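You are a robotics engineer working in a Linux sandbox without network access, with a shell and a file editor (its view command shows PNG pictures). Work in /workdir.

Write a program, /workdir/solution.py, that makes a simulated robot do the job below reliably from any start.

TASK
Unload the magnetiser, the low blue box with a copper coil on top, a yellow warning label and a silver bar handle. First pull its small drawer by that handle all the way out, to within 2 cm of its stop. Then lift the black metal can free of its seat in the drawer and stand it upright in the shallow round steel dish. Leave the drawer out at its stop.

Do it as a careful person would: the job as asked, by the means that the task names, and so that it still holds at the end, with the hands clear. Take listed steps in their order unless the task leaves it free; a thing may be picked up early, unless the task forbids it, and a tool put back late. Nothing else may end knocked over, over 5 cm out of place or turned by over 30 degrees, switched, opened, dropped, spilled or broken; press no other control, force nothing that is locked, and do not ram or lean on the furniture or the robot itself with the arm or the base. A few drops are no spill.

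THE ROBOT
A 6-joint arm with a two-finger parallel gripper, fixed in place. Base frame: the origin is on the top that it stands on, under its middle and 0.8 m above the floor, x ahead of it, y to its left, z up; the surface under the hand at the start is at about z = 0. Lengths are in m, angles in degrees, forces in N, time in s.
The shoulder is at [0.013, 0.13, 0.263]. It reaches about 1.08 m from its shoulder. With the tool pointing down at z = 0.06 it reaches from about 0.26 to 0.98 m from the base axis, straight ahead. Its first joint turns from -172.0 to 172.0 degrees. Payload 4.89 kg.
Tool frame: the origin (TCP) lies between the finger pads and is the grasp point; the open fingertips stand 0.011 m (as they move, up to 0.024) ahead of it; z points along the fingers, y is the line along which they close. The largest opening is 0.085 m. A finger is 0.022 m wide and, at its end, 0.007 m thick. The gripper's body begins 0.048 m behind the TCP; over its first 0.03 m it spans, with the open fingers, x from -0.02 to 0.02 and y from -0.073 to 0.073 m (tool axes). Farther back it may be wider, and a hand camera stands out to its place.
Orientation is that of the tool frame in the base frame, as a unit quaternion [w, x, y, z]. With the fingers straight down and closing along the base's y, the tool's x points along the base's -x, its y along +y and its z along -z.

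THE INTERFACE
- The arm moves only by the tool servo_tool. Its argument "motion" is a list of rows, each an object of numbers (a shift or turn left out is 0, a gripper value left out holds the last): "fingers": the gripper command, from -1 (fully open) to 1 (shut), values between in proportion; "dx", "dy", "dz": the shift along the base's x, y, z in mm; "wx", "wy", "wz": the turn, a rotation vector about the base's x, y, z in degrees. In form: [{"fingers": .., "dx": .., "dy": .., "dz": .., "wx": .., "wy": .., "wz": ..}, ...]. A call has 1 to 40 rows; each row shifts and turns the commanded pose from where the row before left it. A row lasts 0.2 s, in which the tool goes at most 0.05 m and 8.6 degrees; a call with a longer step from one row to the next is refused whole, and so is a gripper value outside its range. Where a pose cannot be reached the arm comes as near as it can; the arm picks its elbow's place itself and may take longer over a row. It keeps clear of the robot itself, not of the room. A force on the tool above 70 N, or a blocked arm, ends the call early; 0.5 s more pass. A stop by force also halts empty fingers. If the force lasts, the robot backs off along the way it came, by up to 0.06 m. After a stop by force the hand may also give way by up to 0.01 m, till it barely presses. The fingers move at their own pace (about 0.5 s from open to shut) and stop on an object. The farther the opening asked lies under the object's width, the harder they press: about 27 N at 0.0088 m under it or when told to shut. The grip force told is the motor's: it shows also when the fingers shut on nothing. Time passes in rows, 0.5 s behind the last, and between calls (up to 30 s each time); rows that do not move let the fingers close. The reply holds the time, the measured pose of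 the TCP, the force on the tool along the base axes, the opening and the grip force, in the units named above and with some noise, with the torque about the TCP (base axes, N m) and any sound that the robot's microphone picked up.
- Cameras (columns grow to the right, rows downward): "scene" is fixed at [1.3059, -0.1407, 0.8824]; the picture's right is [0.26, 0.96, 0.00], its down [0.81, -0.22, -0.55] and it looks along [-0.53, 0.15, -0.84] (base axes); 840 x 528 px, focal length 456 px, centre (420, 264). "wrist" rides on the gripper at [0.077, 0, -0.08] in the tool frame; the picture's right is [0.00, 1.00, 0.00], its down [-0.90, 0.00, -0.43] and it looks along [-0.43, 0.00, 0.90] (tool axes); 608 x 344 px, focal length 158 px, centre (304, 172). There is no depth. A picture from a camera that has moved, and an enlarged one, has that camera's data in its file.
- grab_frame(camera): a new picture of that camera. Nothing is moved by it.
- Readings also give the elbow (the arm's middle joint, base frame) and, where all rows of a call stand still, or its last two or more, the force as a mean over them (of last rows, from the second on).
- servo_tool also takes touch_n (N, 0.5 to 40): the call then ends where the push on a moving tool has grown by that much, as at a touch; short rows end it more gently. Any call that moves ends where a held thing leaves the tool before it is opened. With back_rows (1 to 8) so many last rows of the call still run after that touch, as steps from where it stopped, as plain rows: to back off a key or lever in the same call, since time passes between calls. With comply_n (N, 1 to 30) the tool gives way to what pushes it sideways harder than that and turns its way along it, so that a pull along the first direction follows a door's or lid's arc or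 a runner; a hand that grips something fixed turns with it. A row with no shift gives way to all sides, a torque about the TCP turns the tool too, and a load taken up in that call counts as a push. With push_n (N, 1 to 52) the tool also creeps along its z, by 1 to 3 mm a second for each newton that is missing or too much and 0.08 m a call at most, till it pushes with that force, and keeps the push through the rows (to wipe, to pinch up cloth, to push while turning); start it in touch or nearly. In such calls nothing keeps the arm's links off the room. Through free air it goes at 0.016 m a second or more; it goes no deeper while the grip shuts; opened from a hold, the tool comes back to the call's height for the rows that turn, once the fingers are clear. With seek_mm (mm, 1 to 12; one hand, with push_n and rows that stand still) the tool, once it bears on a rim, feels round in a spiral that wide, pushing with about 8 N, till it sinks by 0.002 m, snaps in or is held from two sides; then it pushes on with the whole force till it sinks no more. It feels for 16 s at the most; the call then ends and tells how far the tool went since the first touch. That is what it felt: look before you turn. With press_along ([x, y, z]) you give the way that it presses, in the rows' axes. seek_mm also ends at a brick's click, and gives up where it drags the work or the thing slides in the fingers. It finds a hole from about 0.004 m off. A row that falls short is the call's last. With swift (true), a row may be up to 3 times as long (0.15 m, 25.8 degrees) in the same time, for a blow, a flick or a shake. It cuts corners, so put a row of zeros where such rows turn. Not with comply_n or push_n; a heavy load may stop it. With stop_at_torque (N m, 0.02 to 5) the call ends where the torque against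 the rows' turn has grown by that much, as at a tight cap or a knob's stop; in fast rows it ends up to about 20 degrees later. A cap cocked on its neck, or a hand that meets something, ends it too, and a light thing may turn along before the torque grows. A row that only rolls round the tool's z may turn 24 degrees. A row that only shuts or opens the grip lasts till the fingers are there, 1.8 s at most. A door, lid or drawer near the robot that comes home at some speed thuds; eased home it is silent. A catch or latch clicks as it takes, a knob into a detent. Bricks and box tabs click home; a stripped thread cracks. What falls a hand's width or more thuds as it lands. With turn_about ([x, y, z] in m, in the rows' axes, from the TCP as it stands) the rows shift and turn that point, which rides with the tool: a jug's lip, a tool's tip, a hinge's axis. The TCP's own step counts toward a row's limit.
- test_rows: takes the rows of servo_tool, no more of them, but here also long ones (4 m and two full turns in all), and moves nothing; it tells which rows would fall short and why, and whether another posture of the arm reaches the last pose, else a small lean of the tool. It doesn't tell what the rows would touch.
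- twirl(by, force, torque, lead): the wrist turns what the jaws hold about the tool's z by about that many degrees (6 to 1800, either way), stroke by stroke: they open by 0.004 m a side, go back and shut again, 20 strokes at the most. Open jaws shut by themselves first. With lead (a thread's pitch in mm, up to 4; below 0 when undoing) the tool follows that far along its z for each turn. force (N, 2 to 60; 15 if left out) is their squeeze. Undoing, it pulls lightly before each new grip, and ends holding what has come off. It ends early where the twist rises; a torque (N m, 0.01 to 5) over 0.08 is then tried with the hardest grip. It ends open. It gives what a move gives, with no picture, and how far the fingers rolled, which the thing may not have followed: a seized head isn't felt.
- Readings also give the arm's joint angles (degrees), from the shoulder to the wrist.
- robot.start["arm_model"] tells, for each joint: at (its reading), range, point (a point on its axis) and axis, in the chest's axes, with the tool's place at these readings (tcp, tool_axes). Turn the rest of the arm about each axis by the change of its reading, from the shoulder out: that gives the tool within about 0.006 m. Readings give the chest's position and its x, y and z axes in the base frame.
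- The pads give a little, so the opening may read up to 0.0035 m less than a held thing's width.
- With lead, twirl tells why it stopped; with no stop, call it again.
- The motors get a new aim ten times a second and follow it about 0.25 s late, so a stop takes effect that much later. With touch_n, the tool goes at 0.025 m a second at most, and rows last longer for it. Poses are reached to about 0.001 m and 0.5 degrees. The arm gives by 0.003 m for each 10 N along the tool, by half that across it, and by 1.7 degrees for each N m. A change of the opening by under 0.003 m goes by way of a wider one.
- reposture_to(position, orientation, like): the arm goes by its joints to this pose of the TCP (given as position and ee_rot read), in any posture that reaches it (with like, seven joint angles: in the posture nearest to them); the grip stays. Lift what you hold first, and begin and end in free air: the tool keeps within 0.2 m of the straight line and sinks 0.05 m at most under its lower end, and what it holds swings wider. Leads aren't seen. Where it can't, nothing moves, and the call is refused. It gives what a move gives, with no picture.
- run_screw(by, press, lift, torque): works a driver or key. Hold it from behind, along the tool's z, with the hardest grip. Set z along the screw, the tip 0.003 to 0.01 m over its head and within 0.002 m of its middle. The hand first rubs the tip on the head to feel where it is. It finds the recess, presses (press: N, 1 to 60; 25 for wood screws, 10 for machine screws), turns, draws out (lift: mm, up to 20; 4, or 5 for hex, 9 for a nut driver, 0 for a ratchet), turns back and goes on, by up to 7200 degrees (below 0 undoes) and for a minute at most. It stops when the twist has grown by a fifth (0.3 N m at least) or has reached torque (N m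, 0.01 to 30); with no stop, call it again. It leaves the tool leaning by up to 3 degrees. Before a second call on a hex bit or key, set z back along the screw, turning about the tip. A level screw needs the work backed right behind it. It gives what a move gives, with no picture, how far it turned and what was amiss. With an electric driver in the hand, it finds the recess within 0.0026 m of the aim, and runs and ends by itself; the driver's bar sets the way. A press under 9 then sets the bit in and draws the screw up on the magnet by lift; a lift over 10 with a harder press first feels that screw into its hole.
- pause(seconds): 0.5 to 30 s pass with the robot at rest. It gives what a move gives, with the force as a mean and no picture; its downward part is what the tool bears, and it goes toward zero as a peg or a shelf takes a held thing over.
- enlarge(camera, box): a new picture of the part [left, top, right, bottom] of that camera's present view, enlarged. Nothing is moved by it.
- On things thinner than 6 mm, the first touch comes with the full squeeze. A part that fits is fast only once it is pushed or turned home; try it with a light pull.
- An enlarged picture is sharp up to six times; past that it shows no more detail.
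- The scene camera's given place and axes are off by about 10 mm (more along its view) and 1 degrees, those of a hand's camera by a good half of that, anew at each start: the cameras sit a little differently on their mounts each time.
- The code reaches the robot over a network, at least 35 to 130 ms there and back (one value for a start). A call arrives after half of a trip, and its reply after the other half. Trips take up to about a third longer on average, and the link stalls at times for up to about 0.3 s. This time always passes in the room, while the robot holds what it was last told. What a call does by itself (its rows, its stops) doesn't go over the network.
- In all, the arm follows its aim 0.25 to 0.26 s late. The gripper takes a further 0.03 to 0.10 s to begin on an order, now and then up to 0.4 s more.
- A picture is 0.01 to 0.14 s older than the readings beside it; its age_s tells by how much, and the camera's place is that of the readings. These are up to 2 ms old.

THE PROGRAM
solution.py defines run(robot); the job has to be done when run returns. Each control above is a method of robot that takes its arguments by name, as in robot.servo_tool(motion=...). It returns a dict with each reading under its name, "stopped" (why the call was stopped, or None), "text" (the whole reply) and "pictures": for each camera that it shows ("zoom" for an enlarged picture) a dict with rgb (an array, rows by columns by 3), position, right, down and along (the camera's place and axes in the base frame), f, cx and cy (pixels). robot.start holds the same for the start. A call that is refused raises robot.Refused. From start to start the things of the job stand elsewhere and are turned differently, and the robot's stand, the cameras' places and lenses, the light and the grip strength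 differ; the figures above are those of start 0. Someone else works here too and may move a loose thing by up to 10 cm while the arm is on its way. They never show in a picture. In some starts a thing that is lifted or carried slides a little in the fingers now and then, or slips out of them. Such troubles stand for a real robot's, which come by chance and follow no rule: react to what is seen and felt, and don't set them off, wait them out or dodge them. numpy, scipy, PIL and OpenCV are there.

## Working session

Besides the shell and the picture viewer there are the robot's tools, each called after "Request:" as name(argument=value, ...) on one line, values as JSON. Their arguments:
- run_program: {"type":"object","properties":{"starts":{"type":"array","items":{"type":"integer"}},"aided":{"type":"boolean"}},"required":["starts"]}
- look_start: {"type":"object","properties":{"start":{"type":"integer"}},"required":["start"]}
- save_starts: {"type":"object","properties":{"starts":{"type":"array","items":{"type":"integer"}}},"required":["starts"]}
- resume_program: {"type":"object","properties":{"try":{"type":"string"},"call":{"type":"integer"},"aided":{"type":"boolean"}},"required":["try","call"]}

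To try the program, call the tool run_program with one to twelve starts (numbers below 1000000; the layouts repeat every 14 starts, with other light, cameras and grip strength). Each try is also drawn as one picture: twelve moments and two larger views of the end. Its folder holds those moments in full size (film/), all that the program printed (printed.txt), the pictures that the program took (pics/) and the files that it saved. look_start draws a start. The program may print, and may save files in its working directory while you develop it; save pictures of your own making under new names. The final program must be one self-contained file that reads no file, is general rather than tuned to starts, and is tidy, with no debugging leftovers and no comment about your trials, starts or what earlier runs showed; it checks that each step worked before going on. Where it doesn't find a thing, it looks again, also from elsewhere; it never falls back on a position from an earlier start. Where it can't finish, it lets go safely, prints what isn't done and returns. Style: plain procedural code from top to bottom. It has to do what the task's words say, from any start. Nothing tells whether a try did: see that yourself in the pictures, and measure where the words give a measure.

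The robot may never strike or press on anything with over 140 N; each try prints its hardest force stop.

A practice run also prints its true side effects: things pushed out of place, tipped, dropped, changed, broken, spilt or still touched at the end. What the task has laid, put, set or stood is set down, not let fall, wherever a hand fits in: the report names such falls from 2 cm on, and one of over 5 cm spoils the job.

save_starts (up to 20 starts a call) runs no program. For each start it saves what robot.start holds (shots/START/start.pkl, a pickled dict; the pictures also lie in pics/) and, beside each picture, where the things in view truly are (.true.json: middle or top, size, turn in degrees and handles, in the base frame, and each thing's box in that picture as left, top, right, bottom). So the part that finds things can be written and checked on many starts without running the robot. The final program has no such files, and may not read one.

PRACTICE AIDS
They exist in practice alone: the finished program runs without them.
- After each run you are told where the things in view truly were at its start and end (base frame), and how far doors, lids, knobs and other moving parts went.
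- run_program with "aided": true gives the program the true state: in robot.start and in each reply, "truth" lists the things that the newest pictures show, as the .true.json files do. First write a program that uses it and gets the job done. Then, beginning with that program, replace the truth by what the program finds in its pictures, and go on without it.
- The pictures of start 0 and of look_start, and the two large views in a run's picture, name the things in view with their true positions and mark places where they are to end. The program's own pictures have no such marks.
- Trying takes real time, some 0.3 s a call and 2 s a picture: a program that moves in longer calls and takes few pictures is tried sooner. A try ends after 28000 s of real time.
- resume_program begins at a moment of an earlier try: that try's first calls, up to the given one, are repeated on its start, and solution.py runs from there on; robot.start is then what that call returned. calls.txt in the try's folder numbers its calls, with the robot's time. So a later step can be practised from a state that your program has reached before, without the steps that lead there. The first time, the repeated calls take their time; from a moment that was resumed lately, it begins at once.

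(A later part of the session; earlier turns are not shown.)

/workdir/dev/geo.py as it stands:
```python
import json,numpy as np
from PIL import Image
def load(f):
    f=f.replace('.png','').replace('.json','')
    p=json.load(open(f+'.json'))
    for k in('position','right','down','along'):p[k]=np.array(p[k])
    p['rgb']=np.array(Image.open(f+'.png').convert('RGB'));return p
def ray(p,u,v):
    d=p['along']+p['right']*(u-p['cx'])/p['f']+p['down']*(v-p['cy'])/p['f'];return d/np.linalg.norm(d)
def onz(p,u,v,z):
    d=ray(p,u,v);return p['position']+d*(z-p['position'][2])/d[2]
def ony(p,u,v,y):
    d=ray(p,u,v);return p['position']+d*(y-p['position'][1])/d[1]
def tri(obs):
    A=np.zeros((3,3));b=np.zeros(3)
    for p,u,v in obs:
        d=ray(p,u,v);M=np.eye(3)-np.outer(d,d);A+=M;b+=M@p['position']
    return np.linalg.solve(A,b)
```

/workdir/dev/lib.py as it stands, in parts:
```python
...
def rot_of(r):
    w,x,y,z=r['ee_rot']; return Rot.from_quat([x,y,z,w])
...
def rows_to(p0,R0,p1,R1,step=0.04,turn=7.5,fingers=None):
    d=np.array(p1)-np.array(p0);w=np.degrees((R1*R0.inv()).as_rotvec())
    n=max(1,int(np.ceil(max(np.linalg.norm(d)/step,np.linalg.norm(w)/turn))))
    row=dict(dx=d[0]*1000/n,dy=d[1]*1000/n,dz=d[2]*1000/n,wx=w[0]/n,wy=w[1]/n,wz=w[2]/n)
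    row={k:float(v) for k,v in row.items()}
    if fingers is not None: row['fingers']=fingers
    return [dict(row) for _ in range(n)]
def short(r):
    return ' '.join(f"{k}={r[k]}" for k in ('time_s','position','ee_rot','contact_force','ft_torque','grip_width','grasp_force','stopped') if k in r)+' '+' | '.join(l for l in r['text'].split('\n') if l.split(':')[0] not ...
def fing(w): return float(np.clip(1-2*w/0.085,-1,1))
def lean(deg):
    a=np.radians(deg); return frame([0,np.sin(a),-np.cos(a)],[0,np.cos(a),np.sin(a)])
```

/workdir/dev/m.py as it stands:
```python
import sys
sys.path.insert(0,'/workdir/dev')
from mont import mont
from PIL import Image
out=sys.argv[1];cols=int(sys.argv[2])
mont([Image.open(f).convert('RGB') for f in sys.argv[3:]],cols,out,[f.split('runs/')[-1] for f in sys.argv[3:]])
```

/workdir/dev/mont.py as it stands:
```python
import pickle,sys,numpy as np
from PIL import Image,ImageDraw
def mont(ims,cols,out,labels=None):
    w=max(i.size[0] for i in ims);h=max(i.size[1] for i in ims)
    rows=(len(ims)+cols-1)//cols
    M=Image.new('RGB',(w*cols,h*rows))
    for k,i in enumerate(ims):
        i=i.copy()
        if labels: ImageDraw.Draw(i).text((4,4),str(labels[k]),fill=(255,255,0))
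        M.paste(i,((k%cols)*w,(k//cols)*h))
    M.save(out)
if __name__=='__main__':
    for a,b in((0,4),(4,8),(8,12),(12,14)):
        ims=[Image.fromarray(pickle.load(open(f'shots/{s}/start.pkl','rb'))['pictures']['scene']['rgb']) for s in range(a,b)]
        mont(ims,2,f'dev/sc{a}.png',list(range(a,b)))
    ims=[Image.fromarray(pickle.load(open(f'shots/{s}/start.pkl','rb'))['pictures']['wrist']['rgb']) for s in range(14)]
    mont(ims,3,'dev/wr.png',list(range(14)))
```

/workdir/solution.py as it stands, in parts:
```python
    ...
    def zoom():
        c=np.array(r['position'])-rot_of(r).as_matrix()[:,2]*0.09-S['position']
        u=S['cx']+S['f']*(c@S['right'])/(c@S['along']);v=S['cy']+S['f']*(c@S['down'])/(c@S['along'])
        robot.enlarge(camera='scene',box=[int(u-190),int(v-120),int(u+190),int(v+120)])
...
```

Request:
run_program(starts=[13])

```text
start 13: the program ran to its end; ended at 14 s after 11 calls; force stops 0; side effects: none; picture: runs/004_start13/film.png
truly, at the start (base frame, m): magnetiser drawer middle [0.66, 0.21, 0.048], slid to 0.0 (shut 0.0, open 0.17); steel parts dish middle [0.919, -0.036, 0.021], turned -51.0 degrees; balancing machine start button middle [0.297, 0.182, 0.074], slid to -0.0 (shut 0.0, open 0.006); balancing machine power switch middle [0.223, 0.174, 0.074], turned to -0.0 degrees (shut 0.0, open 90.0); armature middle [0.2, -0.03, 0.02], turned 7.0 degrees; magnetiser power switch middle [0.856, 0.164, 0.152], turned to -0.0 degrees (shut 0.0, open 90.0)
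truly, at the end (base frame, m): magnetiser drawer middle [0.66, 0.21, 0.048], slid to 0.0 (shut 0.0, open 0.17); steel parts dish middle [0.919, -0.036, 0.021], turned -51.0 degrees; magnetiser power switch middle [0.856, 0.164, 0.152], turned to -0.0 degrees (shut 0.0, open 90.0); magnetiser voltage dial middle [0.93, 0.164, 0.152], turned to -0.0 degrees (shut 0.0, open 180.0); magnetiser pulse button middle [0.893, 0.172, 0.074], slid to -0.0 (shut 0.0, open 0.006); magnetiser charge button middle [1.004, 0.172, 0.152], slid to -0.0 (shut 0.0, open 0.006); magnetiser dump button middle [0.967, 0.172, 0.074], slid to -0.0 (shut 0.0, open 0.006)
truly, parts that move: magnetiser drawer slides from 0 (shut) to 170 (open) mm: 0 at the start, 0 to 0 on the way, 0 at the end; balancing machine start button slides from 0 (shut) to 6 (open) mm: -0 at the start, -0 to -0 on the way, -0 at the end; balancing machine power switch turns from 0 (shut) to 90 (open) degrees: -0 at the start, -0 to -0 on the way, -0 at the end; magnetiser power switch turns from 0 (shut) to 90 (open) degrees: -0 at the start, -0 to -0 on the way, -0 at the end; magnetiser voltage dial turns from 0 (shut) to 180 (open) degrees: -0 at the start, -0 to -0 on the way, -0 at the end; magnetiser pulse button slides from 0 (shut) to 6 (open) mm: -0 at the start, -0 to -0 on the way, -0 at the end; magnetiser charge button slides from 0 (shut) to 6 (open) mm: -0 at the start, -0 to -0 on the way, -0 at the end; magnetiser dump button slides from 0 (shut) to 6 (open) mm: -0 at the start, -0 to -0 on the way, -0 at the end
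time_s=2.6 position=[0.6, -0.1202, 0.3499] ee_rot=[0.0, 0.0, 1.0, 0.0] contact_force=[0.0, 0.9, -0.2] ft_torque=[0.02, -0.03, 0.04] grip_width=0.0852 grasp_force=0.0 stopped=None mean force: [0.66, -0.47, 0.39] | joint angles: [-26.6, 7.6, 0.0, 96.1, 103.6, 90.0, -26.6]
[-0.54305152  0.62225276 -0.56382316] [ 0.34607466 -0.44513839 -0.82459357]
time_s=5.1 position=[0.7196, -0.1201, 0.2507] ee_rot=[0.087, -0.329, 0.897, -0.28] contact_force=[0.0, -0.1, 0.5] ft_torque=[-0.04, -0.03, -0.03] grip_width=0.0852 grasp_force=0.1 stopped=None mean force: [-0.12, -0.32, 0.12] | joint angles: [-14.7, 23.6, 0.0, 105.8, 157.5, 110.2, -60.1]
time_s=8.8 position=[0.7205, -0.1204, 0.2492] ee_rot=[0.265, 0.419, 0.858, -0.133] contact_force=[0.0, 0.2, -0.9] ft_torque=[-0.03, -0.03, 0.01] grip_width=0.0852 grasp_force=0.1 stopped=None mean force: [0.14, -0.52, -0.06] | joint angles: [-14.6, 23.9, 0.0, 105.9, 158.3, 110.4, 32.2]
time_s=10.1 position=[0.7198, -0.1197, 0.2502] ee_rot=[0.267, 0.42, 0.858, -0.129] contact_force=[-0.4, -0.7, 0.2] ft_torque=[0.0, 0.02, 0.01] grip_width=0.0603 grasp_force=0.0 stopped=None mean force: [0.03, 0.14, -0.09] | joint angles: [-14.7, 23.6, 0.0, 106.2, 158.6, 110.0, 32.3]
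time_s=11.4 position=[0.7198, -0.1197, 0.2502] ee_rot=[0.267, 0.42, 0.858, -0.129] contact_force=[-0.5, 0.2, 0.7] ft_torque=[-0.01, 0.0, 0.01] grip_width=0.0639 grasp_force=0.0 stopped=None mean force: [-0.37, -0.02, 0.21] | joint angles: [-14.7, 23.6, 0.0, 106.2, 158.6, 110.0, 32.3]
time_s=12.4 position=[0.7197, -0.1197, 0.2501] ee_rot=[0.267, 0.42, 0.858, -0.129] contact_force=[-1.3, 0.5, 0.7] ft_torque=[0.0, -0.01, -0.02] grip_width=0.0423 grasp_force=0.0 stopped=None mean force: [0.31, -0.11, -0.11] | joint angles: [-14.7, 23.7, 0.0, 106.2, 158.6, 110.0, 32.3]
time_s=13.3 position=[0.7198, -0.1197, 0.2501] ee_rot=[0.267, 0.42, 0.858, -0.129] contact_force=[0.6, 0.5, -0.8] ft_torque=[-0.01, 0.02, -0.03] grip_width=0.0213 grasp_force=0.1 stopped=None mean force: [-0.13, 0.32, 0.09] | joint angles: [-14.7, 23.7, 0.0, 106.2, 158.6, 110.0, 32.3]
time_s=14.3 position=[0.7197, -0.1197, 0.25] ee_rot=[0.267, 0.42, 0.858, -0.129] contact_force=[-0.9, -0.1, -0.2] ft_torque=[-0.02, 0.03, -0.02] grip_width=0.0 grasp_force=25.0 stopped=None mean force: [-0.23, 0.0, 0.13] | joint angles: [-14.7, 23.7, 0.0, 106.2, 158.6, 110.0, 32.3]
```

```bash
cd /workdir; cat > dev/hand.py <<'E'
import sys;sys.path.insert(0,'dev')
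from geo import *
from lib import *
import glob,re,cv2
fs=sorted(glob.glob('runs/004_start13/pics/*zoom.png'))
poses=[([0.7196, -0.1201, 0.2507],[0.087, -0.329, 0.897, -0.28]),([0.7205, -0.1204, 0.2492],[0.265, 0.419, 0.858, -0.133]),([0.7198, -0.1197, 0.2502],[0.267, 0.42, 0.858, -0.129])]
out=[]
for i,(f,(p,q)) in enumerate(zip(fs,poses)):
    P=load(f);R=rot_of({'ee_rot':q}).as_matrix()
    a,z=np.meshgrid(np.arange(-0.15,0.15,0.0005),np.arange(-0.26,0.04,0.0005))
    X=np.array(p)+a[...,None]*R[:,0 if i==0 else 1]+z[...,None]*R[:,2]-P['position']
    u=P['cx']+P['f']*(X@P['right'])/(X@P['along']);v=P['cy']+P['f']*(X@P['down'])/(X@P['along'])
    im=cv2.remap(P['rgb'],u.astype('f4'),v.astype('f4'),cv2.INTER_LINEAR)
    im=(255*(im/255)**0.55).astype('u1')
    for k in range(0,600,40):
        im[k,::3]=(255,255,0);im[::3,k+20]=(255,255,0)
        cv2.putText(im,str(int(k/2-260)),(0,k+10),0,0.4,(255,0,0));cv2.putText(im,str(int((k+20)/2-150)),(k+10,595),0,0.4,(255,0,0))
    out.append(im)
Image.fromarray(np.hstack(out)).save('dev/a.png')
E
python3 dev/hand.py
```

```text
(no output)
```

View /workdir/dev/a.png

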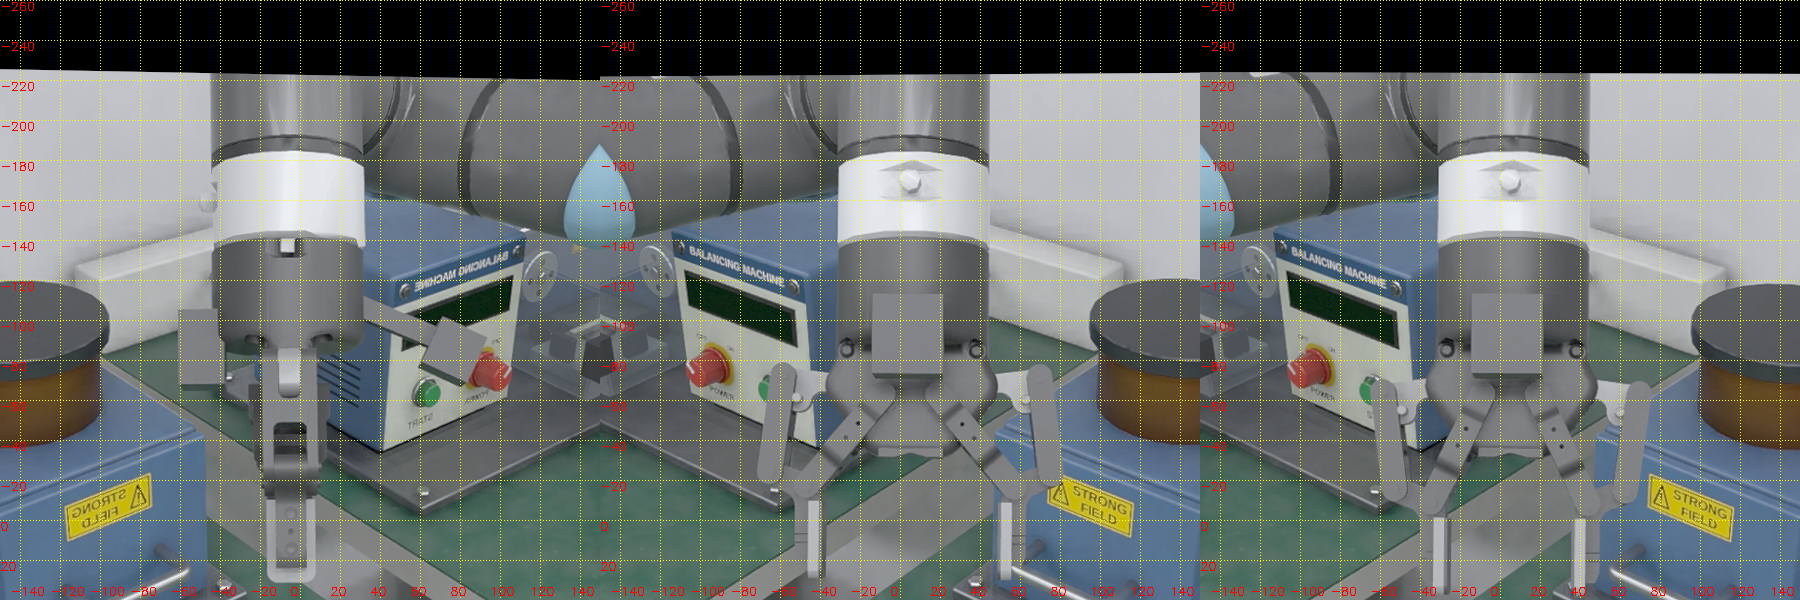

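```bash
cd /workdir; cat >> dev/lib.py <<'E'
def pose(azim,lean,roll=0):
    """tool leaning by `lean` toward `azim`, camera on the low side"""
    return Rot.from_euler('z',azim,degrees=True)*Rot.from_euler('y',180-lean,degrees=True)*Rot.from_euler('z',roll,degrees=True)
def zoom_box(pic,p,size):
    c=np.array(p)-pic['position'];d=c@pic['along']
    u=pic['cx']+pic['f']*(c@pic['right'])/d;v=pic['cy']+pic['f']*(c@pic['down'])/d
    H,W=pic['rgb'].shape[:2];h=min(H/2,max(H/12,pic['f']*size/d));w=h*W/H
    u=np.clip(u,w,W-w);v=np.clip(v,h,H-h)
    return [int(u-w),int(v-h),int(u+w),int(v+h)]
E
cat dev/lib.py > solution.py; cat >> solution.py <<'E'
def run(robot):
    r=robot.start
    def go(p,R,touch=None,**k):
        nonlocal r
        rows=rows_to(r['position'],rot_of(r),p,R,**k)
        rows+=[] if touch else [{}]*2
        while rows:
            r=robot.servo_tool(motion=rows[:40],**({'touch_n':touch} if touch else {})); rows=rows[40:]
            if r['stopped']:break
        print(short(r))
    known={}
    def snap(tag,p=None,size=0.05):
        z=robot.grab_frame(camera='wrist')
        for t in z['truth']:known[t['name']]=t
        print('PIC',tag,[(t['name'],t['centre'],t.get('tilt'),t.get('size')) for t in z['truth'] if t['name'] in('magnet can','steel parts dish','magnetiser drawer')])
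        if p is not None: robot.enlarge(camera='wrist',box=zoom_box(z['pictures']['wrist'],p,size))
    def truth(n):
        for t in r['truth']:known[t['name']]=t
        return known[n]
    h=np.array(truth('magnetiser drawer')['handles'][0]);truth('steel parts dish')
    go(list(r['position'][:2])+[0.36],lean(0))
    go([0.6,-0.15,0.36],pose(90,25,90));snap('survey')
    L=h+[0,0.035,0.049]
    for (az,ln,roll,d) in[(90,15,90,0.22),(90,40,150,0.17),(60,55,90,0.17),(90,45,10,0.17)]:
        R=pose(az,ln,roll)
        go(L-R.as_matrix()[:,2]*d+[0,-0.06 if ln<30 else 0,0],R);snap('cal',L)
    R=lean(35);z=R.as_matrix()[:,2]
    go(h-z*0.08,R,fingers=fing(0.028));snap('pre',L)
    go(h-z*0.002,R,touch=8,step=0.005)
    r=robot.servo_tool(motion=[{'fingers':1}]);print(short(r))
    r=robot.servo_tool(motion=[{'dy':-5}]*40,touch_n=15);print(short(r))
    r=robot.servo_tool(motion=[{'fingers':fing(0.028)}]);print(short(r))
    go(np.array(r['position'])-z*0.08,R)
    go([h[0],-0.08,0.27],lean(0),fingers=-1)
    seat=h+[0,-0.03,0]
    go([h[0]+0.02,0.03,0.27],lean(0));snap('can',seat,0.1)
    D=np.array(truth('steel parts dish')['centre'])
    go([min(D[0]-0.05,0.92),D[1]-0.03,0.27],pose(0,20));snap('dish',D,0.13)
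    go([h[0]-0.03,0.04,0.27],lean(0))
    R=pose(15,40);z=R.as_matrix()[:,2]
    C=np.array(truth('magnet can')['centre'])
    g=C+[0,0,0.0425-0.026]
    go(g-z*0.1+[0,0,0.04],R);snap('can2',C,0.1)
    C=np.array(known['magnet can']['centre'])
    g=C+[0,0,0.0425-0.026]
    go(g-z*0.07,R,touch=8,step=0.005);snap('can3')
    go(g,R,touch=8,step=0.005)
    r=robot.servo_tool(motion=[{'fingers':1}]);print(short(r));snap('held0')
    go(g+[0,0,0.03],R,step=0.005)
    go(g+[0,0,0.15],R,step=0.02);snap('held1')
    if r['grip_width']<0.04: print('LOST');snap('lost');robot.grab_frame(camera='scene');return
    D=np.array(known['steel parts dish']['centre'])
    R=pose(0,40)
    go([D[0]-0.12,D[1]-0.03,0.24],R,step=0.025);snap('held2')
    if r['grip_width']<0.04: print('LOST');robot.grab_frame(camera='scene');return
    D=np.array(known['steel parts dish']['centre'])
    go([min(D[0],1.085),D[1],0.14],R,step=0.02);snap('held3')
    if r['grip_width']<0.04: print('LOST');robot.grab_frame(camera='scene');return
    go([min(D[0],1.085),D[1],0.04],R,step=0.004,touch=4)
    r=robot.pause(seconds=0.5);print(short(r))
    r=robot.servo_tool(motion=[{'fingers':-1}]);print(short(r))
    go(np.array(r['position'])-R.as_matrix()[:,2]*0.1,R,step=0.02)
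    go(np.array(r['position'])+[0,0,0.1],pose(0,20),step=0.02);snap('end',D,0.13)
E
python3 -c "
import sys;sys.path.insert(0,'dev')
from lib import *
print(pose(90,35,90).as_matrix().round(2),lean(35).as_matrix().round(2),pose(0,40).as_matrix().round(2))"
```

```text
[[-1.   -0.    0.  ]
 [ 0.    0.82  0.57]
 [-0.    0.57 -0.82]] [[-1.    0.    0.  ]
 [ 0.    0.82  0.57]
 [ 0.    0.57 -0.82]] [[-0.77  0.    0.64]
 [ 0.    1.    0.  ]
 [-0.64  0.   -0.77]]
```

Request:
run_program(starts=[0,12], aided=true)

```text
start 0: the program ran to its end; ended at 75 s after 53 calls; force stops 0; side effects: none; picture: runs/005_start0/film.png
truly, at the start (base frame, m): magnetiser drawer middle [0.66, 0.21, 0.048], slid to 0.0 (shut 0.0, open 0.17); steel parts dish middle [1.099, 0.027, 0.021], turned 121.0 degrees; balancing machine start button middle [0.297, 0.182, 0.074], slid to -0.0 (shut 0.0, open 0.006); balancing machine power switch middle [0.223, 0.174, 0.074], turned to -0.0 degrees (shut 0.0, open 90.0)
truly, at the end (base frame, m): magnetiser drawer middle [0.66, 0.04, 0.048], slid to 0.17 (shut 0.0, open 0.17); magnet can middle [1.085, 0.027, 0.057], turned -156.0 degrees; steel parts dish middle [1.099, 0.027, 0.021], turned 121.0 degrees; magnetiser charge button middle [1.004, 0.172, 0.152], slid to -0.0 (shut 0.0, open 0.006); magnetiser voltage dial middle [0.93, 0.164, 0.152], turned to -0.0 degrees (shut 0.0, open 180.0); magnetiser dump button middle [0.967, 0.172, 0.074], slid to -0.0 (shut 0.0, open 0.006); magnetiser power switch middle [0.856, 0.164, 0.152], turned to -0.0 degrees (shut 0.0, open 90.0); flux meter probe middle [1.31, 0.268, 0.248], slid to 0.0 (shut 0.0, open 0.085)
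truly, parts that move: magnetiser drawer slides from 0 (shut) to 170 (open) mm: 0 at the start, 0 to 170 on the way, 170 at the end; balancing machine start button slides from 0 (shut) to 6 (open) mm: -0 at the start, -0 to -0 on the way, -0 at the end; balancing machine power switch turns from 0 (shut) to 90 (open) degrees: -0 at the start, -0 to -0 on the way, -0 at the end; magnetiser power switch turns from 0 (shut) to 90 (open) degrees: -0 at the start, -0 to -0 on the way, -0 at the end; magnetiser voltage dial turns from 0 (shut) to 180 (open) degrees: -0 at the start, -0 to -0 on the way, -0 at the end; magnetiser pulse button slides from 0 (shut) to 6 (open) mm: -0 at the start, -0 to -0 on the way, -0 at the end; magnetiser charge button slides from 0 (shut) to 6 (open) mm: -0 at the start, -0 to -0 on the way, -0 at the end; magnetiser dump button slides from 0 (shut) to 6 (open) mm: -0 at the start, -0 to -0 on the way, -0 at the end
None, None), ('magnet can', [0.978, -0.003, 0.221], 0, [0.062, 0.059, 0.085]), ('steel parts dish', [1.099, 0.027, 0.021], 0, [0.15, 0.146, 0.042])]
time_s=64.1 position=[1.0841, 0.0263, 0.1402] ee_rot=[0.342, -0.003, 0.94, 0.002] contact_force=[-0.1, 0.4, -4.8] ft_torque=[0.01, 0.03, 0.04] grip_width=0.0614 grasp_force=27.3 stopped=None mean force: [0.38, -0.12, -4.21] | joint angles: [-7.2, 73.8, 0.0, 34.0, 147.6, 85.1, -5.7]
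PIC held3 [('magnetiser drawer', [0.66, 0.04, 0.048], None, None), ('magnet can', [1.084, 0.026, 0.122], 0, [0.062, 0.059, 0.085]), ('steel parts dish', [1.099, 0.027, 0.021], 0, [0.15, 0.146, 0.042])]
time_s=68.5 position=[1.0847, 0.0269, 0.0747] ee_rot=[0.342, 0.002, 0.94, -0.001] contact_force=[-0.8, 0.2, -2.4] ft_torque=[0.01, 0.01, 0.01] grip_width=0.0614 grasp_force=26.4 stopped=stopped in row 19: the force on the tool changed by as much as was asked; the commanded pose now lies on the row's line, as far along as the tool got joint angles: [-7.1, 79.4, 0.0, 32.3, 151.5, 85.6, -5.3] | stopped in row 19: the force on the tool changed by as much as was asked; the commanded pose now lies on the row's line, as far along as the tool got
time_s=69.6 position=[1.0847, 0.0268, 0.0747] ee_rot=[0.342, 0.001, 0.94, 0.0] contact_force=[-0.4, 0.1, -2.5] ft_torque=[0.01, 0.01, -0.01] grip_width=0.0614 grasp_force=27.1 stopped=None mean force: [-0.67, 0.11, -3.06] | joint angles: [-7.1, 79.4, 0.0, 32.2, 151.5, 85.6, -5.3]
time_s=70.5 position=[1.0848, 0.0268, 0.0749] ee_rot=[0.342, 0.001, 0.94, 0.0] contact_force=[-1.9, 0.2, -0.8] ft_torque=[-0.02, -0.01, 0.01] grip_width=0.0853 grasp_force=0.0 stopped=None mean force: [0.05, 0.0, -0.66] | joint angles: [-7.1, 79.4, 0.0, 32.2, 151.5, 85.6, -5.3]
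time_s=72.5 position=[1.0197, 0.0256, 0.1509] ee_rot=[0.342, 0.002, 0.94, -0.001] contact_force=[0.1, -1.1, 0.1] ft_torque=[-0.01, -0.01, 0.01] grip_width=0.0853 grasp_force=0.1 stopped=None mean force: [-0.44, 0.09, -0.16] | joint angles: [-7.7, 61.8, 0.0, 57.4, 159.0, 85.1, -5.8]
time_s=74.4 position=[1.0209, 0.0258, 0.2507] ee_rot=[0.174, -0.002, 0.985, 0.0] contact_force=[0.8, -0.8, 0.2] ft_torque=[-0.01, 0.03, 0.04] grip_width=0.0853 grasp_force=0.0 stopped=None mean force: [0.01, 0.21, 0.1] | joint angles: [-7.1, 63.9, 0.0, 26.9, 110.8, 87.4, -6.9]
PIC end [('magnetiser drawer', [0.66, 0.04, 0.048], None, None), ('magnet can', [1.085, 0.027, 0.057], 0, [0.062, 0.059, 0.085]), ('steel parts dish', [1.099, 0.027, 0.021], 0, [0.15, 0.146, 0.042])]

start 12: the program ran to its end; ended at 58 s after 44 calls; force stops 0; side effects: magnet can was dragged, not carried; picture: runs/005_start12/film.png
truly, at the start (base frame, m): magnetiser drawer middle [0.66, 0.21, 0.048], slid to -0.0 (shut 0.0, open 0.17); steel parts dish middle [0.816, -0.057, 0.021], turned -52.0 degrees; armature middle [0.2, -0.03, 0.02], turned 7.0 degrees
truly, at the end (base frame, m): magnetiser drawer middle [0.66, 0.082, 0.048], slid to 0.1278 (shut 0.0, open 0.17); magnet can middle [0.66, 0.074, 0.073], turned -38.0 degrees; steel parts dish middle [0.816, -0.057, 0.021], turned -52.0 degrees; magnetiser power switch middle [0.856, 0.165, 0.152], turned to -0.0 degrees (shut 0.0, open 90.0); magnetiser voltage dial middle [0.93, 0.165, 0.152], turned to -0.0 degrees (shut 0.0, open 180.0); magnetiser pulse button middle [0.893, 0.173, 0.074], slid to -0.0 (shut 0.0, open 0.006); magnetiser dump button middle [0.967, 0.173, 0.074], slid to -0.0 (shut 0.0, open 0.006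); magnetiser charge button middle [1.004, 0.173, 0.152], slid to -0.0 (shut 0.0, open 0.006); balancing machine start button middle [0.297, 0.183, 0.074], slid to -0.0 (shut 0.0, open 0.006)
truly, parts that move: magnetiser drawer slides from 0 (shut) to 170 (open) mm: -0 at the start, -0 to 169.9 on the way, 127.8 at the end; magnetiser power switch turns from 0 (shut) to 90 (open) degrees: -0 at the start, -0 to -0 on the way, -0 at the end; magnetiser voltage dial turns from 0 (shut) to 180 (open) degrees: -0 at the start, -0 to -0 on the way, -0 at the end; magnetiser pulse button slides from 0 (shut) to 6 (open) mm: -0 at the start, -0 to -0 on the way, -0 at the end; magnetiser charge button slides from 0 (shut) to 6 (open) mm: -0 at the start, -0 to -0 on the way, -0 at the end; magnetiser dump button slides from 0 (shut) to 6 (open) mm: -0 at the start, -0 to -0 on the way, -0 at the end; balancing machine start button slides from 0 (shut) to 6 (open) mm: -0 at the start, -0 to -0 on the way, -0 at the end
pped in row 11: the force on the tool changed by as much as was asked; the commanded pose now lies on the row's line, as far along as the tool got
PIC can3 [('magnetiser drawer', [0.66, 0.04, 0.048], None, None), ('magnet can', [0.66, 0.031, 0.073], 0, [0.062, 0.059, 0.085]), ('steel parts dish', [0.816, -0.057, 0.021], 0, [0.15, 0.146, 0.042])]
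time_s=48.4 position=[0.6115, 0.0168, 0.1668] ee_rot=[0.34, -0.121, 0.932, 0.039] contact_force=[-0.4, 0.1, 0.3] ft_torque=[-0.05, -0.01, 0.06] grip_width=0.085 grasp_force=0.0 stopped=stopped in row 2: the force on the tool changed by as much as was asked; the commanded pose now lies on the row's line, as far along as the tool got joint angles: [-22.4, 20.7, 0.0, 137.6, 192.5, 67.7, -30.3] | stopped in row 2: the force on the tool changed by as much as was asked; the commanded pose now lies on the row's line, as far along as the tool got
time_s=53.9 position=[0.6123, 0.0176, 0.1771] ee_rot=[0.351, -0.123, 0.927, 0.043] contact_force=[3.6, 0.2, 24.5] ft_torque=[0.03, -0.29, -0.01] grip_width=0.0 grasp_force=11.4 stopped=None mean force: [4.0, -0.2, 23.17] | joint angles: [-22.9, 19.7, 0.0, 137.9, 192.6, 66.3, -30.4]
PIC held0 [('magnetiser drawer', [0.66, 0.082, 0.048], None, None), ('magnet can', [0.66, 0.074, 0.073], 0, [0.062, 0.059, 0.085]), ('steel parts dish', [0.816, -0.057, 0.021], 0, [0.15, 0.146, 0.042])]
time_s=55.5 position=[0.6174, 0.0181, 0.1771] ee_rot=[0.35, -0.124, 0.928, 0.04] contact_force=[-2.7, -1.4, 7.2] ft_torque=[-0.03, 0.01, -0.01] grip_width=0.0 grasp_force=17.2 stopped=stopped in row 5: the held thing left the tool; the commanded pose is now the measured one joint angles: [-22.4, 20.0, 0.0, 137.0, 192.0, 66.8, -30.3] | stopped in row 5: the held thing left the tool; the commanded pose is now the measured one
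time_s=57.3 position=[0.6592, 0.0307, 0.2387] ee_rot=[0.34, -0.122, 0.931, 0.046] contact_force=[0.5, 0.0, 0.4] ft_torque=[0.01, -0.01, -0.01] grip_width=0.0 grasp_force=17.2 stopped=None mean force: [0.01, -0.12, -0.13] | joint angles: [-18.7, 14.2, 0.0, 127.7, 176.8, 68.9, -26.9]
PIC held1 [('magnetiser drawer', [0.66, 0.082, 0.048], None, None), ('magnet can', [0.66, 0.074, 0.073], 0, [0.062, 0.059, 0.085]), ('steel parts dish', [0.816, -0.057, 0.021], 0, [0.15, 0.146, 0.042])]
LOST
PIC lost [('magnetiser drawer', [0.66, 0.082, 0.048], None, None), ('magnet can', [0.66, 0.074, 0.073], 0, [0.062, 0.059, 0.085]), ('steel parts dish', [0.816, -0.057, 0.021], 0, [0.15, 0.146, 0.042])]
```

```bash
cd /workdir; cat > dev/pr.sh <<'E'
#!/bin/bash
sed -e 's/ee_rot=\[[^]]*\] //; s/ft_torque=\[[^]]*\] //; s/joint angles.*//; s/; the commanded pose.*//; s/the force on the tool changed by as much as was asked/touch/; s/stopped=None //; s/, None, None//g; s/position=//; s/contact_force/F/; s/grip_width/w/; s/grasp_force/g/; s/time_s=//' "$@" | cut -c1-${W:-200}
E
chmod +x dev/pr.sh; dev/pr.sh runs/005_start12/printed.txt | sed -n 13,28p; ls runs/005_start12/pics/*.png | xargs -n1 basename | tr '\n' ' '; P=runs/005_start12/pics; python3 dev/m.py dev/a.png 3 $(ls $P/*.png | tail -n +3 | head -18)
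```

```text
PIC pre [('magnetiser drawer', [0.66, 0.21, 0.048]), ('steel parts dish', [0.816, -0.057, 0.021], 0, [0.15, 0.146, 0.042])]
23.3 [0.6594, 0.1005, 0.0729] F=[0.7, -0.4, -0.2] w=0.0282 g=0.1 
24.3 [0.6605, 0.101, 0.0739] F=[0.3, 1.8, 2.0] w=0.0105 g=20.9 mean force: [0.28, 1.28, 1.91] | 
32.2 [0.6605, -0.0685, 0.0738] F=[0.5, 1.2, 0.2] w=0.0105 g=21.0 stopped=stopped in row 37: touch
33.2 [0.6605, -0.0684, 0.0738] F=[-0.4, 1.1, 1.2] w=0.0283 g=0.1 mean force: [0.07, 0.4, 0.1] | 
34.5 [0.6598, -0.1133, 0.1391] F=[-0.4, -0.8, 0.2] w=0.0283 g=0.0 mean force: [-0.4, -0.14, 0.47] | 
36.5 [0.6598, -0.0801, 0.2701] F=[-0.9, -0.3, -0.5] w=0.085 g=0.0 mean force: [0.05, -0.27, 0.3] | 
38.1 [0.6798, 0.0297, 0.2694] F=[0.6, -0.2, 0.2] w=0.085 g=0.1 mean force: [0.26, 0.75, 0.05] | 
PIC can [('magnetiser drawer', [0.66, 0.04, 0.048]), ('magnet can', [0.66, 0.031, 0.073], 0, [0.062, 0.059, 0.085]), ('steel parts dish', [0.816, -0.057, 0.021], 0, [0.15, 0.146, 0.042])]
40.0 [0.7654, -0.0882, 0.2706] F=[0.1, -0.1, 0.2] w=0.085 g=0.1 mean force: [0.62, -0.51, -0.04] | 
PIC dish [('magnetiser drawer', [0.66, 0.04, 0.048]), ('magnet can', [0.66, 0.031, 0.073], 0, [0.062, 0.059, 0.085]), ('steel parts dish', [0.816, -0.057, 0.021], 0, [0.15, 0.146, 0.042])]
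42.1 [0.6293, 0.0405, 0.2705] F=[0.5, 0.1, -0.1] w=0.085 g=0.0 mean force: [-0.28, 0.46, -0.05] | 
44.3 [0.5989, 0.0144, 0.2062] F=[-0.3, -1.6, 0.0] w=0.085 g=0.0 mean force: [-0.46, 0.08, 0.2] | 
PIC can2 [('magnetiser drawer', [0.66, 0.04, 0.048]), ('magnet can', [0.66, 0.031, 0.073], 0, [0.062, 0.059, 0.085]), ('steel parts dish', [0.816, -0.057, 0.021], 0, [0.15, 0.146, 0.042])]
47.2 [0.6111, 0.0168, 0.1672] F=[0.2, 0.3, 0.5] w=0.085 g=0.1 stopped=stopped in row 11: touch
PIC can3 [('magnetiser drawer', [0.66, 0.04, 0.048]), ('magnet can', [0.66, 0.031, 0.073], 0, [0.062, 0.059, 0.085]), ('steel parts dish', [0.816, -0.057, 0.021], 0, [0.15, 0.146, 0.042])]
000_scene.png 000_wrist.png 003_wrist.png 006_wrist.png 007_zoom.png 009_wrist.png 010_zoom.png 013_wrist.png 014_zoom.png 016_wrist.png 017_zoom.png 020_wrist.png 021_zoom.png 032_wrist.png 033_zoom.png 035_wrist.png 036_zoom.png 040_wrist.png 041_zoom.png 043_wrist.png 047_wrist.png 050_wrist.png 051_wrist.png 052_scene.png 
```

View /workdir/dev/a.png

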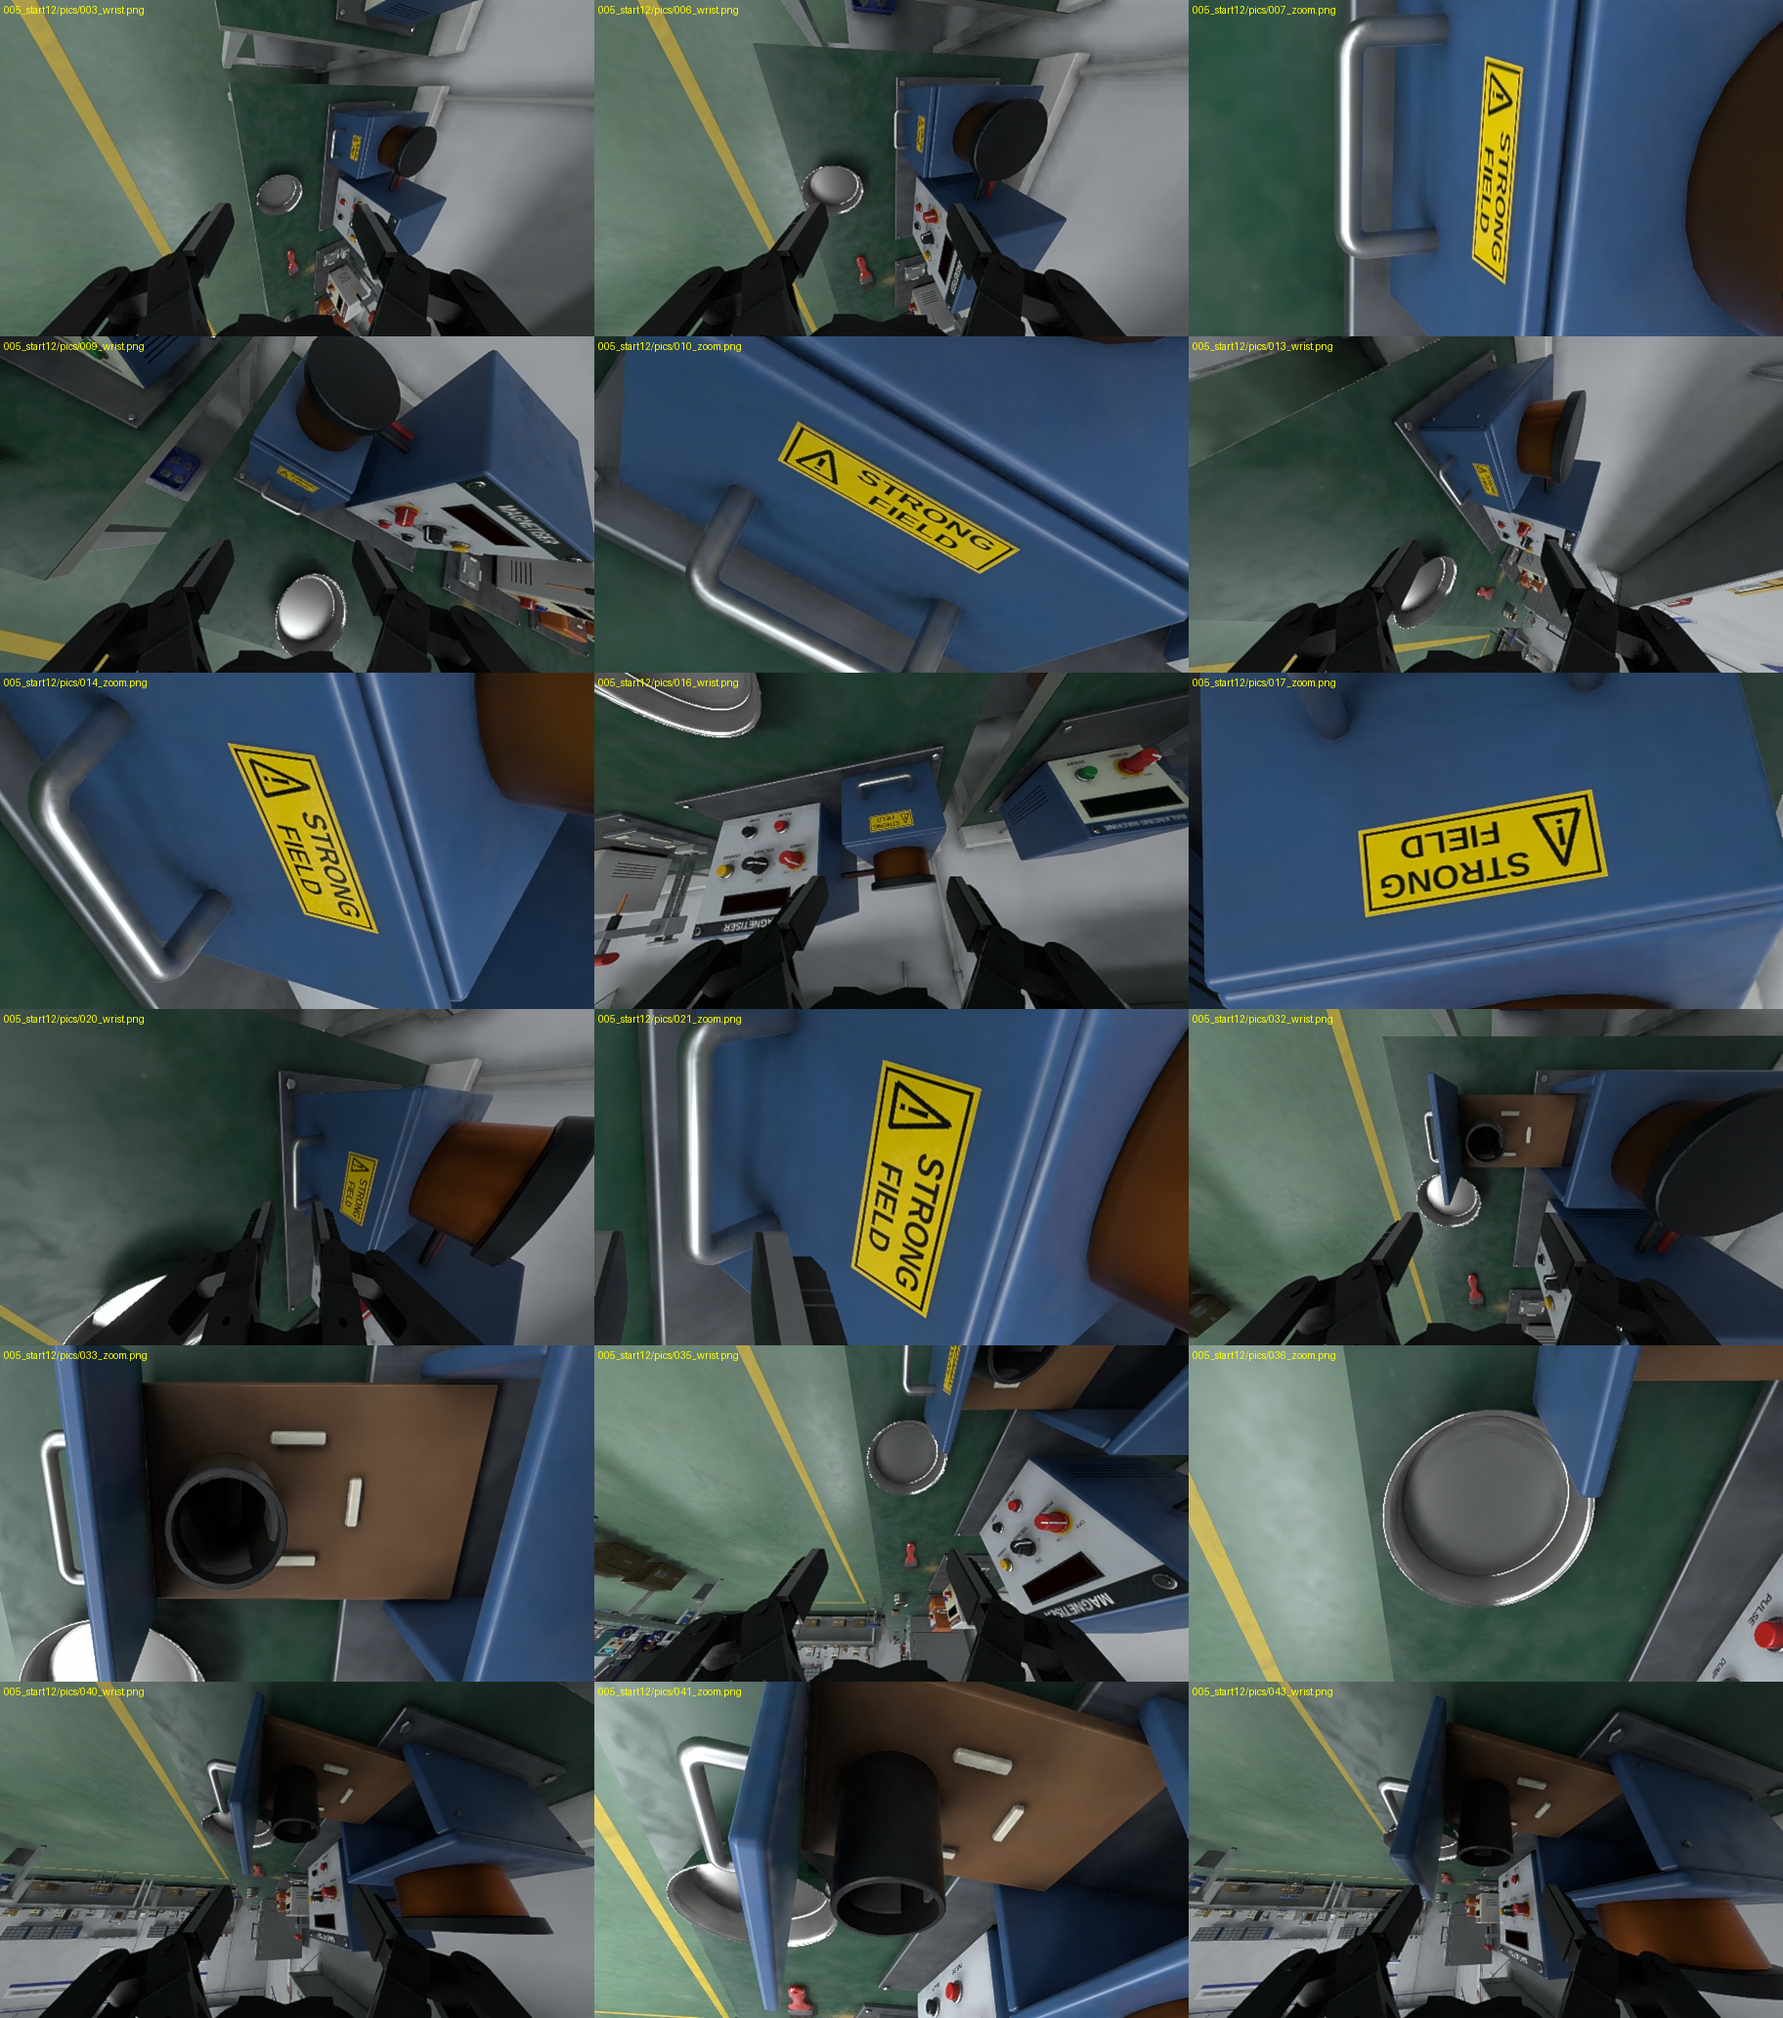

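```bash
cd /workdir; mkdir -p src; cat > src/a_head.py <<'E'
import cv2
import numpy as np
from scipy import ndimage
from scipy.optimize import least_squares
from scipy.spatial.transform import Rotation as Rot
E
cat > src/c_cam.py <<'E'
def camera_of(picture, mount):
    """The picture's camera, corrected by the mount error (shift and turn in the camera's axes)."""
    axes = np.column_stack([picture["right"], picture["down"], picture["along"]])
    return {"place": np.array(picture["position"]) + axes @ mount[:3],
            "axes": axes @ Rot.from_rotvec(mount[3:]).as_matrix(),
            "f": picture["f"], "centre": np.array([picture["cx"], picture["cy"]]) - 0.5,
            "rgb": picture["rgb"]}


def project(cam, points):
    local = (np.asarray(points) - cam["place"]) @ cam["axes"]
    return cam["centre"] + cam["f"] * local[..., :2] / np.maximum(local[..., 2:], 1e-4)


def sample(image, pixels, outside=np.nan):
    """Values of a one-channel image at sub-pixel places."""
    return ndimage.map_coordinates(image, [pixels[..., 1], pixels[..., 0]], order=1, cval=outside)


def channels(rgb):
    return np.moveaxis(rgb.astype(np.float32), -1, 0)


def is_yellow(rgb):
    r, g, b = channels(rgb)
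    return (np.minimum(r, g) - b > 0.3 * np.maximum(r, g) + 8) & (g > 0.65 * r) & (g < 1.25 * r)


def is_blue(rgb):
    r, g, b = channels(rgb)
    return (b > 1.2 * r + 3) & (b > 1.08 * g)


def label_blobs(rgb):
    """Outlines of the yellow patches that lie on blue, the largest first."""
    yellow = cv2.morphologyEx(is_yellow(rgb).astype(np.uint8), cv2.MORPH_CLOSE, np.ones((3, 3)))
    blue = is_blue(rgb)
    hulls = [cv2.convexHull(c) for c in cv2.findContours(yellow, cv2.RETR_EXTERNAL, cv2.CHAIN_APPROX_NONE)[0]]
    found = []
    for hull in sorted(hulls, key=cv2.contourArea, reverse=True)[:30]:
        inside = cv2.fillConvexPoly(np.zeros_like(yellow), hull, 1)
        ring = cv2.dilate(inside, np.ones((9, 9))) > cv2.dilate(inside, np.ones((5, 5)))
        if inside.sum() >= 12 and blue[ring].mean() > 0.6:
            found.append(hull[:, 0].astype(float))
    return found


def label_corners(rgb):
    """The four corners of the warning label in an enlarged picture, or None."""
    blobs = label_blobs(rgb)
    if not blobs:
        return None
    hull = blobs[0].astype(np.float32)
    for slack in (0.01, 0.02, 0.03, 0.05):
        quad = cv2.approxPolyDP(hull, slack * cv2.arcLength(hull, True), True)[:, 0].astype(float)
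        if len(quad) == 4:
            break
    else:
        return None
    r, _, b = channels(rgb)
    warmth = ndimage.gaussian_filter(r - b, 0.7)
    offsets = np.arange(-3, 5.01, 0.25)
    for _ in range(2):
        lines = []
        for a, c in zip(quad, np.roll(quad, -1, axis=0)):
            normal = np.array([c[1] - a[1], a[0] - c[0]]) / np.linalg.norm(c - a)
            normal *= np.sign(normal @ (a - quad.mean(axis=0)))
            along = a + np.linspace(0.12, 0.88, 30)[:, None] * (c - a)
            profiles = sample(warmth, along[:, None] + offsets[:, None] * normal)
            if np.isnan(profiles).any():
                return None
            fall = np.maximum(-np.gradient(profiles, axis=1), 0)
            fall = np.maximum(fall - 0.6 * fall.max(axis=1, keepdims=True), 0) + 1e-9
            edge = along + (fall @ offsets / fall.sum(axis=1))[:, None] * normal
            dx, dy, x, y = cv2.fitLine(edge.astype(np.float32), cv2.DIST_HUBER, 0.5, 0.01, 0.01)[:, 0]
            lines.append(np.array([dy, -dx, dx * y - dy * x], float))
        meets = np.cross(np.roll(lines, 1, axis=0), lines)
        quad = meets[:, :2] / meets[:, 2:]
    return quad
E
cat > dev/t_cal.py <<'E'
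import sys,glob;sys.path.insert(0,'dev')
exec(open('src/a_head.py').read()+open('src/c_cam.py').read())
from geo import load
np.set_printoptions(precision=4,suppress=True,linewidth=150)
for run in sys.argv[1:]:
    fs=sorted(glob.glob(run+'/pics/*zoom.png'))[:5]
    pics=[load(f) for f in fs];qs=[label_corners(p['rgb']) for p in pics]
    def model(x):
        ex=np.array([np.cos(x[3]),np.sin(x[3]),0])
        return x[:3]+np.array([[-1,-1],[1,-1],[1,1],[-1,1]])/2@np.array([ex*x[4],[0,0,x[5]]])
    x0=np.array([0.66,0.137,0.12,0,0.072,0.028,0,0,0,0,0,0,1.])
    for i,p in enumerate(pics):
        pr=project(camera_of(p,np.zeros(6)),model(x0));q=qs[i]
        qs[i]=min([np.roll(q[::s],k,axis=0) for s in(1,-1) for k in range(4)],key=lambda a:np.abs((a-a.mean(0))-(pr-pr.mean(0))).sum())
    def res(x):
        out=[]
        for p,q in zip(pics,qs):
            c=camera_of(p,x[6:12]);c['f']*=x[12]
            out.append(((project(c,model(x))-q)/c['f']/0.001).ravel())
        return np.concatenate(out+[x[6:9]/0.01,x[9:12]/0.02,[(x[12]-1)/FS]])
    for FS in(1e-5,0.1):
        s=least_squares(res,x0,x_scale=0.01);print(run,s.x,np.sqrt(np.mean(s.fun[:-7]**2)));print('  sd',np.sqrt(np.diag(np.linalg.inv(s.jac.T@s.jac))))
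    print(s.fun[:-7].reshape(-1,8).round(1))
E
python3 dev/t_cal.py runs/005_start0 runs/005_start12
```

```text
runs/005_start0 [ 0.6606  0.1388  0.1243 -0.0021  0.0702  0.0282  0.0025  0.0062  0.0022 -0.0002 -0.0003 -0.0017  1.    ] 0.2859171312879487
  sd [0.0001 0.0002 0.0002 0.0035 0.0002 0.0001 0.0004 0.0004 0.0004 0.0012 0.0016 0.0021 0.    ]
runs/005_start0 [ 0.6606  0.1388  0.1243 -0.0021  0.0702  0.0282  0.0025  0.0062  0.0022 -0.0001 -0.0002 -0.0017  1.0003] 0.28582718799112794
  sd [0.0001 0.0002 0.0003 0.0035 0.0003 0.0001 0.0004 0.0005 0.001  0.0019 0.0018 0.0022 0.0058]
[[ 0.3  0.2  0.1  0.  -0.2 -0.2 -0.2  0. ]
 [ 0.2 -0.6  0.5 -0.6 -0.1 -0.   0.1 -0.3]
 [-0.1  0.5 -0.4  0.3 -0.7  0.2 -0.1  0.3]
 [ 0.2 -0.2 -0.2  0.1  0.   0.3  0.6 -0. ]
 [-0.3  0.1 -0.   0.   0.1 -0.1  0.2 -0. ]]
runs/005_start12 [ 0.6613  0.1372  0.125  -0.0028  0.0699  0.0281  0.0046 -0.0016  0.0065 -0.0055 -0.011  -0.0014  1.    ] 0.3942004652392988
  sd [0.0001 0.0002 0.0002 0.0034 0.0002 0.0001 0.0004 0.0004 0.0004 0.0013 0.0016 0.002  0.    ]
runs/005_start12 [ 0.6613  0.1371  0.1251 -0.0025  0.0697  0.0281  0.0044 -0.0012  0.0053 -0.0036 -0.0099 -0.0023  1.0081] 0.334412870298394
  sd [0.0001 0.0002 0.0003 0.0034 0.0003 0.0001 0.0004 0.0005 0.001  0.0019 0.0018 0.0022 0.0058]
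[[ 0.3  0.3  0.2 -0.1 -0.6 -0.5 -0.4  0.2]
 [-0.1 -0.3  0.2  0.4 -0.3  0.7  0.1  0.4]
 [ 0.4 -0.2  0.  -0.5 -0.1 -0.5  0.3 -0.3]
 [ 0.2 -0.1 -0.2 -0.3 -0.3  0.3  0.2  0.4]
 [-0.4 -0.1  0.4 -0.1  0.4  0.3 -0.3  0. ]]
```

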